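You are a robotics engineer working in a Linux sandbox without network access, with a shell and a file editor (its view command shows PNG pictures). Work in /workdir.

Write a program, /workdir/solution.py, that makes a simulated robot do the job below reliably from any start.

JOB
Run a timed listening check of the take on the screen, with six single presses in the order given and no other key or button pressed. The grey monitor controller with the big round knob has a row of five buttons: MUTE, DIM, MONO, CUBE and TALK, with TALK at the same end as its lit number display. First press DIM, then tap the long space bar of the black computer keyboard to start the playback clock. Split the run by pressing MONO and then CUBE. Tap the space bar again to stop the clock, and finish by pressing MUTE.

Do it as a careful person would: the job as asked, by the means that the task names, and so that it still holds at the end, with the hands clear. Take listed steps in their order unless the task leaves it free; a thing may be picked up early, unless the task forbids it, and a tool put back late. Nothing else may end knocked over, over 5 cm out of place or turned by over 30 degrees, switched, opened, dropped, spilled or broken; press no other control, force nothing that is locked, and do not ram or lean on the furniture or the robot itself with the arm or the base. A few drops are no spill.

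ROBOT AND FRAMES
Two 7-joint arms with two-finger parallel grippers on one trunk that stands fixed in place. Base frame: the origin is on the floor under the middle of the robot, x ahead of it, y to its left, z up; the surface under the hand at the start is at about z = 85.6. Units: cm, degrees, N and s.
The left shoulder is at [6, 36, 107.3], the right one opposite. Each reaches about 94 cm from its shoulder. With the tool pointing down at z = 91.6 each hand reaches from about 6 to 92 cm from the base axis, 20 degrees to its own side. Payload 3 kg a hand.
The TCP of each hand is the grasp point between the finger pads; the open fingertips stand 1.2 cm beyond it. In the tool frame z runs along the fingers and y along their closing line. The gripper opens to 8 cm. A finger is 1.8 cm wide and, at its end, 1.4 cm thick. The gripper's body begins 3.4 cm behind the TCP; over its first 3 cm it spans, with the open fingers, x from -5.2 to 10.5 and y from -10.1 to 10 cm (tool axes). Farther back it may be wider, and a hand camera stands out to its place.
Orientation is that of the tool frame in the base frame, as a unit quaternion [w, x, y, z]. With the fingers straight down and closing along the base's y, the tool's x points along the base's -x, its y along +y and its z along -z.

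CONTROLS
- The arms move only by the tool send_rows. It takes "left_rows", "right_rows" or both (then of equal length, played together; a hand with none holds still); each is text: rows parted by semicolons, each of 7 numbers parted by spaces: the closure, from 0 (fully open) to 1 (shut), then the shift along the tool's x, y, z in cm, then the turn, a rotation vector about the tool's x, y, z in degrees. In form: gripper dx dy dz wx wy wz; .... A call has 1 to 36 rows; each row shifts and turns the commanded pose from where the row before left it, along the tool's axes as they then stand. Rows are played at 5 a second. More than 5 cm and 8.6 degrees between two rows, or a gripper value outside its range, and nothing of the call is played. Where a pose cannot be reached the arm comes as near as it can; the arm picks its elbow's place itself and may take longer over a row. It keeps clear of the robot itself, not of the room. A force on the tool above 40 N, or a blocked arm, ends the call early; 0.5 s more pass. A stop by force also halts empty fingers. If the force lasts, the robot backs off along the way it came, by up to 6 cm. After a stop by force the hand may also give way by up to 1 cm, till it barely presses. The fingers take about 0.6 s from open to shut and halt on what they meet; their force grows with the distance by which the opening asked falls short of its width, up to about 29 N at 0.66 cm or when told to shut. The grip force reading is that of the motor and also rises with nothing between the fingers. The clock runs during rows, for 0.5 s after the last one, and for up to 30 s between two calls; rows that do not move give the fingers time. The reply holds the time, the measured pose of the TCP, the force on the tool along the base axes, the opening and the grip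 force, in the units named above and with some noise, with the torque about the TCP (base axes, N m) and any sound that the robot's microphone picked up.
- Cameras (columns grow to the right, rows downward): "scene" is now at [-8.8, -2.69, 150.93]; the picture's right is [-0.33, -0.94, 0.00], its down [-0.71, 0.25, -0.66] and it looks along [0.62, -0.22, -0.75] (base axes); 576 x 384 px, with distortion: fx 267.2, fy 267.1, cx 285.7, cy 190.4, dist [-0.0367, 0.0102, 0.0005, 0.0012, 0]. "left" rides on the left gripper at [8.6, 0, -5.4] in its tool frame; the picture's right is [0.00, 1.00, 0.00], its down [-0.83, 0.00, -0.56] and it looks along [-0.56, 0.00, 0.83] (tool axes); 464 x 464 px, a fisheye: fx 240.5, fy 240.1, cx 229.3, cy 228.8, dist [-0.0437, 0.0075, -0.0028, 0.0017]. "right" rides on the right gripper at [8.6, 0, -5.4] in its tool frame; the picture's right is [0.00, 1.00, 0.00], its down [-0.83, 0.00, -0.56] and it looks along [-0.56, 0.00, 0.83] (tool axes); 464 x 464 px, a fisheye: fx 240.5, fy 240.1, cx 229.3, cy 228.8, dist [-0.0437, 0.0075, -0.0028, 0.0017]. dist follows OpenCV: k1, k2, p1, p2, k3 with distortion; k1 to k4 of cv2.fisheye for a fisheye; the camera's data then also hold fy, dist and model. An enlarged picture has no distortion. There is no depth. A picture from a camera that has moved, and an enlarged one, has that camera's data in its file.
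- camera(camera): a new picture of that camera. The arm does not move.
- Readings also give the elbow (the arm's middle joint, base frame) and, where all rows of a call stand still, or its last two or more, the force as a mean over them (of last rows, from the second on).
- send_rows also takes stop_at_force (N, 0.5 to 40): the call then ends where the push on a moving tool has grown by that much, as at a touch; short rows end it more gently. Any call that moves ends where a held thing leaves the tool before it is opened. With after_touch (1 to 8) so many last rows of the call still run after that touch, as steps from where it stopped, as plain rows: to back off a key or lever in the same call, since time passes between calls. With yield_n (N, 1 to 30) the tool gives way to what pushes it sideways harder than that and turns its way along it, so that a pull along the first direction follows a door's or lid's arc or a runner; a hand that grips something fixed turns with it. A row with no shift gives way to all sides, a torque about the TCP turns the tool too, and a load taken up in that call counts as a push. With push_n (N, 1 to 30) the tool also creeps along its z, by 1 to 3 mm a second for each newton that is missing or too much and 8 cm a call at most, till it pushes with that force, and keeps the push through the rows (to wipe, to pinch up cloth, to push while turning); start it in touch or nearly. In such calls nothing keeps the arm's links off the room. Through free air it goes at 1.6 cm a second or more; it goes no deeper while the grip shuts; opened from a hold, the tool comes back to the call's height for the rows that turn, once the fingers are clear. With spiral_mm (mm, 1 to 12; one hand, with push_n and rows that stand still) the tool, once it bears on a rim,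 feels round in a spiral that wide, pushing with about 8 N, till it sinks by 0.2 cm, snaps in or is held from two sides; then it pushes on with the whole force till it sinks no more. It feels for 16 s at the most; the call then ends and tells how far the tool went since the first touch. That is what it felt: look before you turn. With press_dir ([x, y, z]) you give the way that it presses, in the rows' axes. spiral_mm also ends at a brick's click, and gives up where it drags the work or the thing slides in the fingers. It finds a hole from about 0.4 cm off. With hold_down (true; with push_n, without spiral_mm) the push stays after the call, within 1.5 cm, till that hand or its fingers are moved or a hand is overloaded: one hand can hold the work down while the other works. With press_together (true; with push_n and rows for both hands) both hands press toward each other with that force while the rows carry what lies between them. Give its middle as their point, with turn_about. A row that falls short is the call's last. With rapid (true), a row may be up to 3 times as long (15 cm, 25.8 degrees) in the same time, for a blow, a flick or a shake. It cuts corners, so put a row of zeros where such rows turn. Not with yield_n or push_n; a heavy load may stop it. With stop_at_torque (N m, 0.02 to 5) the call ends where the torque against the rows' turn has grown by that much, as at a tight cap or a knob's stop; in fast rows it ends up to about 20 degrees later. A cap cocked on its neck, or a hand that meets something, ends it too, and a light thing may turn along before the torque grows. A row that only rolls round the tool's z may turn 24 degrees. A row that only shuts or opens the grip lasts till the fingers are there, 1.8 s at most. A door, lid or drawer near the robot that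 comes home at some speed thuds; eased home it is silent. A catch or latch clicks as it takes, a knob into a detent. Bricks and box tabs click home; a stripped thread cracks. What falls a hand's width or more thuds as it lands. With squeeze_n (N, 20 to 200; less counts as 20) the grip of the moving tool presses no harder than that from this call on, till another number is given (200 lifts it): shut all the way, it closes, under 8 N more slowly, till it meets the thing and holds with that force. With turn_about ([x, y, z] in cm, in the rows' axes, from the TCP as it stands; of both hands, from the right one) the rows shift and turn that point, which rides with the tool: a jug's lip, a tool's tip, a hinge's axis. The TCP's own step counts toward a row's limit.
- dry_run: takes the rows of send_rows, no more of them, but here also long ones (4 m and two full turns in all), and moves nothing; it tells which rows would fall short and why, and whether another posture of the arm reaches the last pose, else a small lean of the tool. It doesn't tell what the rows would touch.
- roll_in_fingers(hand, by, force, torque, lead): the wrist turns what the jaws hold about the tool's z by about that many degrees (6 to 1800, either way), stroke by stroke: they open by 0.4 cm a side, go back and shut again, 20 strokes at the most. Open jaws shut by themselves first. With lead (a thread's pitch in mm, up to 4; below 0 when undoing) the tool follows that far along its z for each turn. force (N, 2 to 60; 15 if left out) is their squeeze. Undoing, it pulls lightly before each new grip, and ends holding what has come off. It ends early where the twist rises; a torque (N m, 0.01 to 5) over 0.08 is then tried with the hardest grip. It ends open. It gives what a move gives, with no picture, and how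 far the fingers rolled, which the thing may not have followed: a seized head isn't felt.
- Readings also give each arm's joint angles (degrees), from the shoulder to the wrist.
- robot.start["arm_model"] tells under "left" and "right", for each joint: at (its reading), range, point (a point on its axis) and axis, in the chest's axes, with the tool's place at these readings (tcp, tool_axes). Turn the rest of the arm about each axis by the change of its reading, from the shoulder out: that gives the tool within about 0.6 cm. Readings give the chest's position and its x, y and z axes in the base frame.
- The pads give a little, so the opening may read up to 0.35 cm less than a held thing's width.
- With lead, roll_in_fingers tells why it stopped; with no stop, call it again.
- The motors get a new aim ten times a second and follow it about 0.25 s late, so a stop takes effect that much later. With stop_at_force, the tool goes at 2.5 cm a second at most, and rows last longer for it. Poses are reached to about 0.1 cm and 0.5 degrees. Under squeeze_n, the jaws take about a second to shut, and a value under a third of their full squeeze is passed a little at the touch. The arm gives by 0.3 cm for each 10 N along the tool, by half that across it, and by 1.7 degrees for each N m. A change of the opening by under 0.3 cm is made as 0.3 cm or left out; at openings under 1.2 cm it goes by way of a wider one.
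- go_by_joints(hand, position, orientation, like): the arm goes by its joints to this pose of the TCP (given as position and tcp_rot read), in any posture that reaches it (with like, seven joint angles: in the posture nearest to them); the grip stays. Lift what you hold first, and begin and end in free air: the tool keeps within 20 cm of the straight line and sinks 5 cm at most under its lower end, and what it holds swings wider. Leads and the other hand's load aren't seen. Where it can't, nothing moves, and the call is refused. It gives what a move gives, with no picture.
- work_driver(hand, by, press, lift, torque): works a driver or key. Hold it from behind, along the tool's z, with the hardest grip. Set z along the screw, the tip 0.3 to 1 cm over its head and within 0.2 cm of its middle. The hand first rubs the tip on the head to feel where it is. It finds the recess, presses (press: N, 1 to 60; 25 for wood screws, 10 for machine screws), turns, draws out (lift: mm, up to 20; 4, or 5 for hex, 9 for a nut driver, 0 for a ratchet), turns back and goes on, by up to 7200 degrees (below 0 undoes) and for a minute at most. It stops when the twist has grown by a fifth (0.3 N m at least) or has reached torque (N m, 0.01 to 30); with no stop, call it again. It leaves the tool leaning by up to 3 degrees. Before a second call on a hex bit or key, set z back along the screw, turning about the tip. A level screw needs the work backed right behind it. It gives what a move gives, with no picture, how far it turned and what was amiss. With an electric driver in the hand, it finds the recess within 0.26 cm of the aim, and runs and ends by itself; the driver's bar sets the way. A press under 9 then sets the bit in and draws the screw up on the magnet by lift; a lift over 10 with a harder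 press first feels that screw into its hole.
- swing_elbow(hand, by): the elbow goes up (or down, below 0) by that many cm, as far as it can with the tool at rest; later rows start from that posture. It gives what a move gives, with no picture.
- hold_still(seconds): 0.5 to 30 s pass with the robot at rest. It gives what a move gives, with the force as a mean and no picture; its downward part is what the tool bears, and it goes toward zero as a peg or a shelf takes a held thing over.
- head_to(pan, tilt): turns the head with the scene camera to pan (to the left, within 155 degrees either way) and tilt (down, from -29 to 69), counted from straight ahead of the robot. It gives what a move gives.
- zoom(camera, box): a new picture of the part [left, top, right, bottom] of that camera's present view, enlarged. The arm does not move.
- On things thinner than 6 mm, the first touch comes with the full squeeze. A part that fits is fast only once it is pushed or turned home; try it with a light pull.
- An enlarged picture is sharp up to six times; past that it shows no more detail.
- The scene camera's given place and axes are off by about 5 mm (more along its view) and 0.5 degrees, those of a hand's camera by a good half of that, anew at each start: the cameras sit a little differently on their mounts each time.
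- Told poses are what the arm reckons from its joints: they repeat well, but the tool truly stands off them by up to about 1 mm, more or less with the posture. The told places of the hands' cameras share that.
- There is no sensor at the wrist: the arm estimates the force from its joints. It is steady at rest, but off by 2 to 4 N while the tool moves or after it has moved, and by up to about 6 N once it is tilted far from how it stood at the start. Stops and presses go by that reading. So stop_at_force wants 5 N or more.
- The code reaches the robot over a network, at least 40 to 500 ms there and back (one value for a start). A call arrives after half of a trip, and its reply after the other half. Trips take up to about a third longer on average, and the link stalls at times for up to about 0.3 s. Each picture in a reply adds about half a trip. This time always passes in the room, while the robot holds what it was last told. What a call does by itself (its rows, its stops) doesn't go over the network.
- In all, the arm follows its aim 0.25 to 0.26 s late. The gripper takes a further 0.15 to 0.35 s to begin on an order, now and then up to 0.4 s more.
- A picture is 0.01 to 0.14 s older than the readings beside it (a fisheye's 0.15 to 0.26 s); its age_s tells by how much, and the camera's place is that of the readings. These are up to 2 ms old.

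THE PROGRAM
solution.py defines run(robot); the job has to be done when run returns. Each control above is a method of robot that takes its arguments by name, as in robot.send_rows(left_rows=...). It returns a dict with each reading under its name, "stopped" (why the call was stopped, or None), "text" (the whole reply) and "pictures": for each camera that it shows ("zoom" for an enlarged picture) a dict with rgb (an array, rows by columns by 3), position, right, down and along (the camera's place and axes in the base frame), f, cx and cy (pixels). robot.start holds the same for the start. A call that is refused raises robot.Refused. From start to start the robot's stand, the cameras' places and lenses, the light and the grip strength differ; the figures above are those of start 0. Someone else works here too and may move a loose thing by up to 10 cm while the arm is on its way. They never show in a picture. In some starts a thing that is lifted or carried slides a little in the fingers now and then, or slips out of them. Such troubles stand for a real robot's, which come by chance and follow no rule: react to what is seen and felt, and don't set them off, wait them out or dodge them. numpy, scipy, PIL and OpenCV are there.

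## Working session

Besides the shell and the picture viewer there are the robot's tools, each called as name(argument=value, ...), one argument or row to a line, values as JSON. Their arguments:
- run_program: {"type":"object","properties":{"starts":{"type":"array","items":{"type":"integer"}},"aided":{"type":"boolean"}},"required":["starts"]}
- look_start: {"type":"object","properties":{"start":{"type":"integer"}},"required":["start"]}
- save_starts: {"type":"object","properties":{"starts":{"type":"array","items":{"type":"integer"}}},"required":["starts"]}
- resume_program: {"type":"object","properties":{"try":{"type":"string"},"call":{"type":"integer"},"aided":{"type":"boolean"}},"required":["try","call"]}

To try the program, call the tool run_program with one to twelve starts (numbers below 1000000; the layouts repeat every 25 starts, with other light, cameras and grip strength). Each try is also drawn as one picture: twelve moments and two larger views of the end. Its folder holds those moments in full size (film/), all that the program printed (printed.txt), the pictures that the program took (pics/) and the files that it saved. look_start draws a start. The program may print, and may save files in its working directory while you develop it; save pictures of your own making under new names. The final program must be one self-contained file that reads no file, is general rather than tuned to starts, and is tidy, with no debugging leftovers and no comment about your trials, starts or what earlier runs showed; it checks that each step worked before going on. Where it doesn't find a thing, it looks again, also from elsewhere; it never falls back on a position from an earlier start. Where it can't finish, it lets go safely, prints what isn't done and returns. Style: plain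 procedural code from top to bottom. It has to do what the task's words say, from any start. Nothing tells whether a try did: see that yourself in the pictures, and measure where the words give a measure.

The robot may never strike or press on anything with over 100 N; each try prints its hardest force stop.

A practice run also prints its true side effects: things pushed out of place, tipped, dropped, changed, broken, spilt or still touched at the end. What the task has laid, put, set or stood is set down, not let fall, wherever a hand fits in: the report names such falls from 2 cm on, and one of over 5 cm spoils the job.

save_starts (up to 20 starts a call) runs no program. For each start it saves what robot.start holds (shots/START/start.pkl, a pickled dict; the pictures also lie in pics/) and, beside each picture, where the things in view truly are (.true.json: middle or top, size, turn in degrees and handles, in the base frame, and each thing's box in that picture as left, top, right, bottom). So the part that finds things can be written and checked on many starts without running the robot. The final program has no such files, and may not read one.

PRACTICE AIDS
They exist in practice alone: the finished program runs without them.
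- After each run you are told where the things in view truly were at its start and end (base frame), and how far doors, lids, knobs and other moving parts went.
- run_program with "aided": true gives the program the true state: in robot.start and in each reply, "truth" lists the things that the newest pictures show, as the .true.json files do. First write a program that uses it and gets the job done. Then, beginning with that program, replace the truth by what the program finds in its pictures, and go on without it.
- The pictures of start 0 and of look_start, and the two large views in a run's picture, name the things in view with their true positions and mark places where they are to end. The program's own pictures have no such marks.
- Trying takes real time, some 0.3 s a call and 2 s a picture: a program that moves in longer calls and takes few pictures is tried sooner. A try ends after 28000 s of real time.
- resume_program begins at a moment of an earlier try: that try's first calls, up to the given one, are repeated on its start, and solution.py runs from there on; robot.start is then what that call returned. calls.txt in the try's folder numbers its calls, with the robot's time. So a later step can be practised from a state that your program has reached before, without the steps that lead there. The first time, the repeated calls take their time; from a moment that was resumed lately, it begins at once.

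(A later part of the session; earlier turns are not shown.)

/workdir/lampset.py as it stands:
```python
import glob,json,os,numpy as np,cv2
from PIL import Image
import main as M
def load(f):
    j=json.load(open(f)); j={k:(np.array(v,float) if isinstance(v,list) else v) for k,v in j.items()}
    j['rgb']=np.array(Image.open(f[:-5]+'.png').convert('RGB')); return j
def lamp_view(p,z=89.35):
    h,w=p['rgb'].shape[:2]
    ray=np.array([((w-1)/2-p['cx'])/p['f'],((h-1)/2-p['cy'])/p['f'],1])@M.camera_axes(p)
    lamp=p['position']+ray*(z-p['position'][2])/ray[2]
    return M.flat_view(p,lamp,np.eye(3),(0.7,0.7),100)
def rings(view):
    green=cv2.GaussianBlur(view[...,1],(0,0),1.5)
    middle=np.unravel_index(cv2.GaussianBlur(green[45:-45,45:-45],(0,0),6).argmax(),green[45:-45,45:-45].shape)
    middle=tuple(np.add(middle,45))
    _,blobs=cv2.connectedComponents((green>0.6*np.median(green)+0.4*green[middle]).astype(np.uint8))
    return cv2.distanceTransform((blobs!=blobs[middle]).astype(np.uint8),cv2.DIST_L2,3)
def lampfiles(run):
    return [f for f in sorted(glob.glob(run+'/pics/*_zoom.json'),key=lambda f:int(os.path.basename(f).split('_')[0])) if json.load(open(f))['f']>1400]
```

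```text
truly, at the start (base frame, cm): dim button middle [36.7, 11.3, 89.4], slid to -0.0 (shut 0.0, open 0.2); Space key middle [53.7, -19.0, 87.3], slid to -0.0 (shut 0.0, open 0.3); mono button middle [36.7, 8.9, 89.4], slid to -0.0 (shut 0.0, open 0.2); cube button middle [36.7, 6.5, 89.4], slid to -0.0 (shut 0.0, open 0.2); mute button middle [36.7, 13.7, 89.4], slid to -0.0 (shut 0.0, open 0.2); upper equaliser low knob middle [74.5, -22.7, 109.4], turned to 0.0 degrees (shut -135.0, open 135.0); upper equaliser gain knob middle [74.5, -18.7, 109.5], turned to -68.0 degrees (shut -135.0, open 135.0); lower equaliser low knob middle [74.5, -22.7, 105.1], turned to 68.0 degrees (shut -135.0, open 135.0); upper equaliser mid knob middle [74.5, -26.7, 109.4], turned to 0.0 degrees (shut -135.0, open 135.0); lower equaliser gain knob middle [74.5, -18.7, 105.1], turned to 0.0 degrees (shut -135.0, open 135.0); lower equaliser mid knob middle [74.5, -26.7, 105.1], turned to 0.0 degrees (shut -135.0, open 135.0); lower equaliser phase button middle [75.2, -15.2, 104.6], slid to -0.0 (shut 0.0, open 0.2); upper equaliser high knob middle [74.5, -30.7, 109.4], turned to 0.0 degrees (shut -135.0, open 135.0); left compressor output knob middle [74.5, -19.8, 100.6], turned to 40.0 degrees (shut -135.0, open 135.0); upper equaliser input knob middle [74.5, -10.5, 109.4], turned to 0.0 degrees (shut -135.0, open 135.0); lower equaliser line button middle [75.2, -13.5, 104.6], slid to -0.0 (shut 0.0, open 0.2)
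truly, at the end (base frame, cm): dim button middle [36.7, 11.3, 89.4], slid to -0.0 (shut 0.0, open 0.2); Space key middle [53.7, -19.0, 87.3], slid to -0.0 (shut 0.0, open 0.3); mono button middle [36.7, 8.9, 89.4], slid to -0.0 (shut 0.0, open 0.2); cube button middle [36.7, 6.5, 89.4], slid to -0.0 (shut 0.0, open 0.2); mute button middle [36.7, 13.7, 89.4], slid to -0.0 (shut 0.0, open 0.2); main volume knob middle [42.9, 9.3, 91.2], turned to -68.0 degrees (shut -135.0, open 135.0); talk button middle [36.7, 4.1, 89.4], slid to -0.0 (shut 0.0, open 0.2); monitor controller middle [42.1, 8.9, 88.5], turned -90.0 degrees; pick tin middle [42.5, 24.5, 86.7], turned -90.0 degrees; spare valve middle [51.3, 37.7, 91.7], turned -86.0 degrees; guitar pick middle [39.0, 51.7, 85.7], turned 10.0 degrees; front valve middle [60.5, 49.3, 94.7], turned -90.0 degrees; valve stand middle [51.5, 35.0, 87.0], turned -86.0 degrees; Ctrl key middle [53.4, -7.3, 87.3], slid to -0.0 (shut 0.0, open 0.3); valve amplifier volume knob middle [62.5, 44.7, 88.4], turned to -135.0 degrees (shut -135.0, open 135.0); valve amplifier middle [65.0, 52.1, 92.1], turned -90.0 degrees
truly, parts that move: dim button slides from 0 (shut) to 2 (open) mm: -0 at the start, -0 to 2 on the way, -0 at the end; Space key slides from 0 (shut) to 3 (open) mm: -0 at the start, -0 to 3 on the way, -0 at the end; mono button slides from 0 (shut) to 2 (open) mm: -0 at the start, -0 to 2 on the way, -0 at the end; cube button slides from 0 (shut) to 2 (open) mm: -0 at the start, -0 to 2 on the way, -0 at the end; mute button slides from 0 (shut) to 2 (open) mm: -0 at the start, -0 to 2 on the way, -0 at the end; upper equaliser low knob turns from -135 (shut) to 135 (open) degrees: 0 at the start, 0 to 0 on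 the way, 0 at the end; upper equaliser gain knob turns from -135 (shut) to 135 (open) degrees: -68 at the start, -68 to -68 on the way, -68 at the end; lower equaliser low knob turns from -135 (shut) to 135 (open) degrees: 68 at the start, 68 to 68 on the way, 68 at the end
Pressed in order: DIM, space bar, MONO, CUBE, space bar, MUTE.

start 15019: the program ran to its end; ended at 102 s after 90 calls; force stops 0; side effects: none; picture: runs/047_start15019/film.png
truly, at the start (base frame, cm): dim button middle [36.7, 11.3, 89.4], slid to -0.0 (shut 0.0, open 0.2); Space key middle [53.7, -19.0, 87.3], slid to -0.0 (shut 0.0, open 0.3); mono button middle [36.7, 8.9, 89.4], slid to -0.0 (shut 0.0, open 0.2); cube button middle [36.7, 6.5, 89.4], slid to -0.0 (shut 0.0, open 0.2); mute button middle [36.7, 13.7, 89.4], slid to -0.0 (shut 0.0, open 0.2); power sequencer amp button middle [75.2, 25.6, 108.8], slid to -0.0 (shut 0.0, open 0.2); power sequencer valve button middle [75.2, 27.7, 108.8], slid to -0.0 (shut 0.0, open 0.2); power sequencer rack button middle [75.2, 29.8, 108.8], slid to -0.0 (shut 0.0, open 0.2); power sequencer desk button middle [75.2, 31.9, 108.8], slid to -0.0 (shut 0.0, open 0.2); audio interface pad button middle [75.2, 32.9, 105.7], slid to -0.0 (shut 0.0, open 0.2); spare valve middle [51.3, 37.7, 91.7], turned -86.0 degrees; power sequencer main button middle [75.2, 34.0, 108.8], slid to -0.0 (shut 0.0, open 0.2); audio interface meter button middle [75.2, 32.9, 103.8], slid to -0.0 (shut 0.0, open 0.2); audio interface tone button middle [75.2, 34.6, 105.7], slid to -0.0 (shut 0.0, open 0.2); audio interface link button middle [75.2, 34.6, 103.8], slid to -0.0 (shut 0.0, open 0.2); upper preamp trim knob middle [74.5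, 34.0, 100.3], turned to 0.0 degrees (shut -135.0, open 135.0)
truly, at the end (base frame, cm): dim button middle [36.7, 11.3, 89.4], slid to -0.0 (shut 0.0, open 0.2); Space key middle [53.7, -19.0, 87.3], slid to -0.0 (shut 0.0, open 0.3); mono button middle [36.7, 8.9, 89.4], slid to -0.0 (shut 0.0, open 0.2); cube button middle [36.7, 6.5, 89.4], slid to -0.0 (shut 0.0, open 0.2); mute button middle [36.7, 13.7, 89.4], slid to -0.0 (shut 0.0, open 0.2); main volume knob middle [42.9, 9.3, 91.2], turned to -68.0 degrees (shut -135.0, open 135.0); talk button middle [36.7, 4.1, 89.4], slid to -0.0 (shut 0.0, open 0.2); monitor controller middle [42.1, 8.9, 88.5], turned -90.0 degrees; pick tin middle [42.5, 24.5, 86.7], turned -90.0 degrees; spare valve middle [51.3, 37.7, 91.7], turned -86.0 degrees; guitar pick middle [39.0, 51.7, 85.7], turned 10.0 degrees; front valve middle [60.5, 49.3, 94.7], turned -90.0 degrees; valve stand middle [51.5, 35.0, 87.0], turned -86.0 degrees; Ctrl key middle [53.4, -7.3, 87.3], slid to -0.0 (shut 0.0, open 0.3); valve amplifier volume knob middle [62.5, 44.7, 88.4], turned to -135.0 degrees (shut -135.0, open 135.0); valve amplifier middle [65.0, 52.1, 92.1], turned -90.0 degrees
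truly, parts that move: dim button slides from 0 (shut) to 2 (open) mm: -0 at the start, -0 to 2 on the way, -0 at the end; Space key slides from 0 (shut) to 3 (open) mm: -0 at the start, -0 to 3 on the way, -0 at the end; mono button slides from 0 (shut) to 2 (open) mm: -0 at the start, -0 to 2 on the way, -0 at the end; cube button slides from 0 (shut) to 2 (open) mm: -0 at the start, -0 to 1.9 on the way, -0 at the end; mute button slides from 0 (shut) to 2 (open) mm: -0 at the start, -0 to 1.7 on the way, -0 at the end; power sequencer amp button slides from 0 (shut) to 2 (open) mm: -0 at the start, -0 to -0 on the way, -0 at the end; power sequencer valve button slides from 0 (shut) to 2 (open) mm: -0 at the start, -0 to -0 on the way, -0 at the end; power sequencer rack button slides from 0 (shut) to 2 (open) mm: -0 at the start, -0 to -0 on the way, -0 at the end
Pressed in order: DIM, space bar, MONO, CUBE, space bar, MUTE.

start 16122: the program ran to its end; ended at 112 s after 90 calls; force stops 0; side effects: none; picture: runs/047_start16122/film.png
truly, at the start (base frame, cm): dim button middle [36.7, 11.3, 89.4], slid to -0.0 (shut 0.0, open 0.2); Space key middle [53.7, -19.0, 87.3], slid to -0.0 (shut 0.0, open 0.3); mono button middle [36.7, 8.9, 89.4], slid to -0.0 (shut 0.0, open 0.2); cube button middle [36.7, 6.5, 89.4], slid to -0.0 (shut 0.0, open 0.2); mute button middle [36.7, 13.7, 89.4], slid to -0.0 (shut 0.0, open 0.2); upper equaliser gain knob middle [74.5, -18.7, 109.5], turned to -68.0 degrees (shut -135.0, open 135.0); upper equaliser input knob middle [74.5, -10.5, 109.4], turned to 0.0 degrees (shut -135.0, open 135.0); upper equaliser phase button middle [75.2, -15.2, 108.8], slid to -0.0 (shut 0.0, open 0.2); upper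 equaliser line button middle [75.2, -13.5, 108.8], slid to -0.0 (shut 0.0, open 0.2); upper equaliser low knob middle [74.5, -22.7, 109.4], turned to 0.0 degrees (shut -135.0, open 135.0); lower equaliser gain knob middle [74.5, -18.7, 105.1], turned to 0.0 degrees (shut -135.0, open 135.0); lower equaliser input knob middle [74.5, -10.5, 105.2], turned to -68.0 degrees (shut -135.0, open 135.0); lower equaliser phase button middle [75.2, -15.2, 104.6], slid to -0.0 (shut 0.0, open 0.2); lower equaliser line button middle [75.2, -13.5, 104.6], slid to -0.0 (shut 0.0, open 0.2); lower equaliser low knob middle [74.5, -22.7, 105.1], turned to 68.0 degrees (shut -135.0, open 135.0); upper equaliser mid knob middle [74.5, -26.7, 109.4], turned to 0.0 degrees (shut -135.0, open 135.0)
truly, at the end (base frame, cm): dim button middle [36.7, 11.3, 89.4], slid to -0.0 (shut 0.0, open 0.2); Space key middle [53.7, -19.0, 87.3], slid to -0.0 (shut 0.0, open 0.3); mono button middle [36.7, 8.9, 89.4], slid to -0.0 (shut 0.0, open 0.2); cube button middle [36.7, 6.5, 89.4], slid to -0.0 (shut 0.0, open 0.2); mute button middle [36.7, 13.7, 89.4], slid to -0.0 (shut 0.0, open 0.2); main volume knob middle [42.9, 9.3, 91.2], turned to -68.0 degrees (shut -135.0, open 135.0); talk button middle [36.7, 4.1, 89.4], slid to -0.0 (shut 0.0, open 0.2); monitor controller middle [42.1, 8.9, 88.5], turned -90.0 degrees; pick tin middle [42.5, 24.5, 86.7], turned -90.0 degrees; spare valve middle [51.3, 37.7, 91.7], turned -86.0 degrees; guitar pick middle [39.0, 51.7, 85.7], turned 10.0 degrees; front valve middle [60.5, 49.3, 94.7], turned -90.0 degrees; valve stand middle [51.5, 35.0, 87.0], turned -86.0 degrees; Ctrl key middle [53.4, -7.3, 87.3], slid to -0.0 (shut 0.0, open 0.3); valve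 amplifier volume knob middle [62.5, 44.7, 88.4], turned to -135.0 degrees (shut -135.0, open 135.0); valve amplifier middle [65.0, 52.1, 92.1], turned -90.0 degrees
truly, parts that move: dim button slides from 0 (shut) to 2 (open) mm: -0 at the start, -0 to 1.7 on the way, -0 at the end; Space key slides from 0 (shut) to 3 (open) mm: -0 at the start, -0 to 2.7 on the way, -0 at the end; mono button slides from 0 (shut) to 2 (open) mm: -0 at the start, -0 to 1.7 on the way, -0 at the end; cube button slides from 0 (shut) to 2 (open) mm: -0 at the start, -0 to 1.9 on the way, -0 at the end; mute button slides from 0 (shut) to 2 (open) mm: -0 at the start, -0 to 1.9 on the way, -0 at the end; upper equaliser gain knob turns from -135 (shut) to 135 (open) degrees: -68 at the start, -68 to -68 on the way, -68 at the end; upper equaliser input knob turns from -135 (shut) to 135 (open) degrees: 0 at the start, 0 to 0 on the way, 0 at the end; upper equaliser phase button slides from 0 (shut) to 2 (open) mm: -0 at the start, -0 to -0 on the way, -0 at the end
Pressed in order: DIM, space bar, MONO, CUBE, space bar, MUTE.
```

```bash
cd /workdir && cat > an14.py <<'E'
from lampset import *
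from PIL import ImageDraw
def files(run,kind): return sorted(glob.glob(run+'/pics/*_%s.json'%kind),key=lambda f:int(os.path.basename(f).split('_')[0]))
runs=sorted(glob.glob('runs/047_*'),key=lambda r:int(r.split('start')[1]))
rows=[];ends=[]
for run in runs:
    L=[];w_=[]
    for f in lampfiles(run):
        v=lamp_view(load(f)); d=rings(v); c=np.log((v[...,0]+10)/(v[...,2]+10))
        w_.append(np.median(c[(d>2)&(d<6)])-np.median(c[(d>15)&(d<22)]))
        L.append(cv2.resize(v.astype(np.uint8),(80,80),interpolation=cv2.INTER_AREA))
    print(run,np.round(w_,2))
    scr=[p['rgb'] for p in map(load,files(run,'scene')[1:]) if p['along'][2]>-0.5]
    rgb=scr[0]
    blue = (rgb[..., 2] > 60) & (rgb[..., 2] > 1.8 * rgb[..., :2].max(2))
    blue = cv2.morphologyEx(blue.astype(np.uint8), cv2.MORPH_CLOSE, np.ones((7, 7), np.uint8))
    st=cv2.connectedComponentsWithStats(blue)[2][1:]; x,y,w,h,a=st[st[:,4].argmax()]
    S=[cv2.resize(s[y:y+h*2//5,x:x+w],(220,80),interpolation=cv2.INTER_CUBIC) for s in scr[1:]]
    row=Image.fromarray(np.hstack(L[0:2]+S[0:2]+L[2:6]+S[2:4]+L[6:8]))
    ImageDraw.Draw(row).text((2,2),run.split('start')[1],fill='yellow')
    rows.append(np.array(row))
    e=Image.open(run+'/film.png').convert('RGB').crop((740,600,1060,860)).resize((400,325),Image.LANCZOS)
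    ImageDraw.Draw(e).text((2,312),run.split('start')[1],fill='cyan'); ends.append(np.array(e))
Image.fromarray(np.vstack(rows)).save('/tmp/seq.png')
Image.fromarray(np.vstack([np.hstack(ends[i:i+4]) for i in (0,4,8)])).save('/tmp/ends.png')
E
python an14.py; for d in runs/047_*; do cmp $d/solution.py solution.py; done
```

```text
runs/047_start4000 [-0.01  0.21 -0.    0.2  -0.    0.21 -0.    0.21]
runs/047_start5102 [ 0.    0.27 -0.    0.25 -0.    0.24  0.01  0.29]
runs/047_start6204 [-0.    0.26 -0.01  0.27 -0.    0.26 -0.    0.27]
runs/047_start7305 [-0.01  0.34 -0.01  0.29 -0.    0.28 -0.    0.33]
runs/047_start8407 [ 0.    0.3  -0.    0.31  0.    0.31  0.01  0.3 ]
runs/047_start9508 [-0.01  0.28 -0.01  0.23 -0.01  0.24 -0.    0.25]
runs/047_start10610 [ 0.    0.29  0.    0.31 -0.    0.29  0.    0.28]
runs/047_start11711 [-0.01  0.27 -0.01  0.24 -0.    0.23 -0.    0.26]
runs/047_start12813 [ 0.01  0.3   0.    0.31 -0.    0.3   0.    0.3 ]
runs/047_start13916 [-0.01  0.26 -0.    0.26 -0.01  0.25  0.    0.3 ]
runs/047_start15019 [ 0.    0.31 -0.    0.28 -0.01  0.25  0.    0.29]
runs/047_start16122 [-0.01  0.27 -0.    0.26  0.    0.24 -0.    0.27]
```

View /tmp/seq.png

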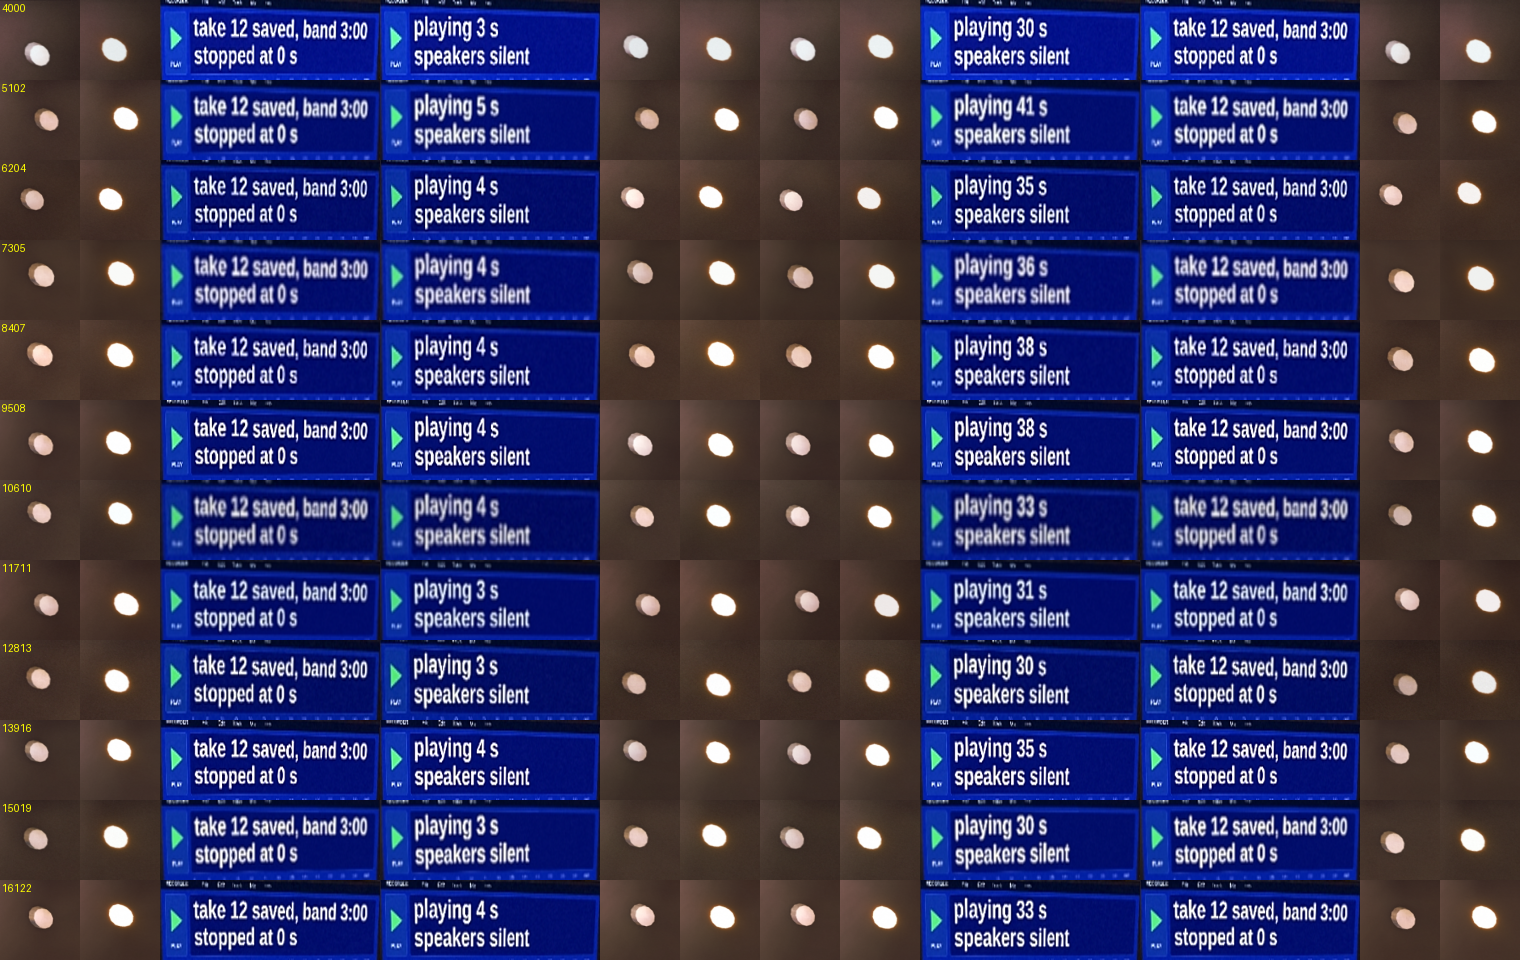

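View /tmp/ends.png

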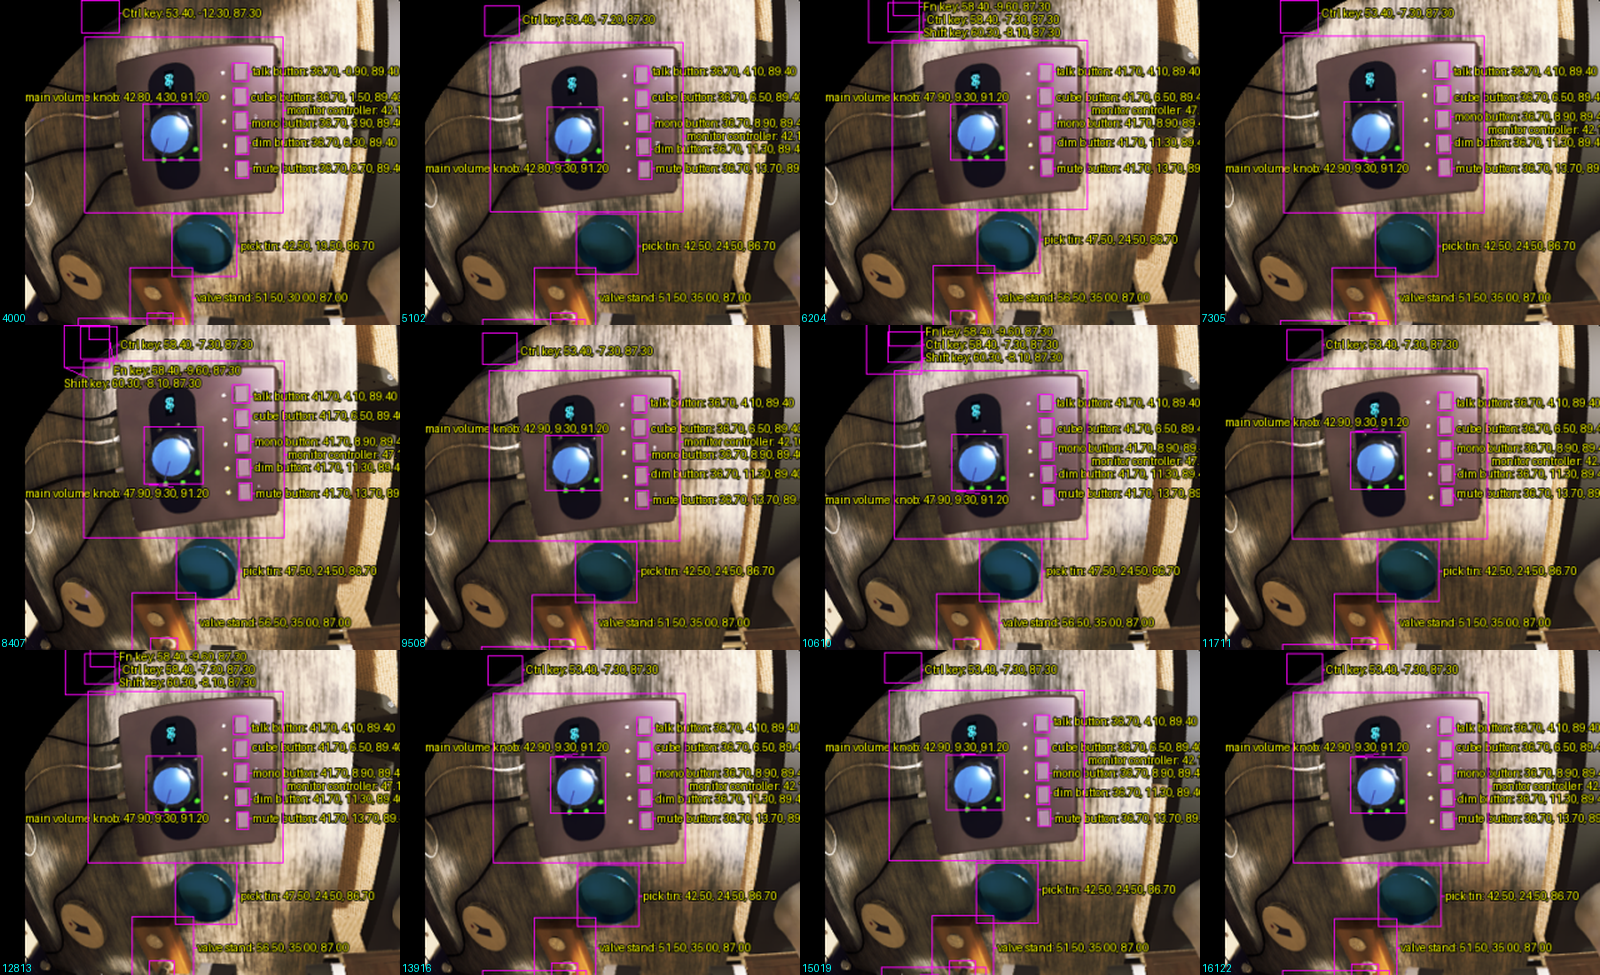

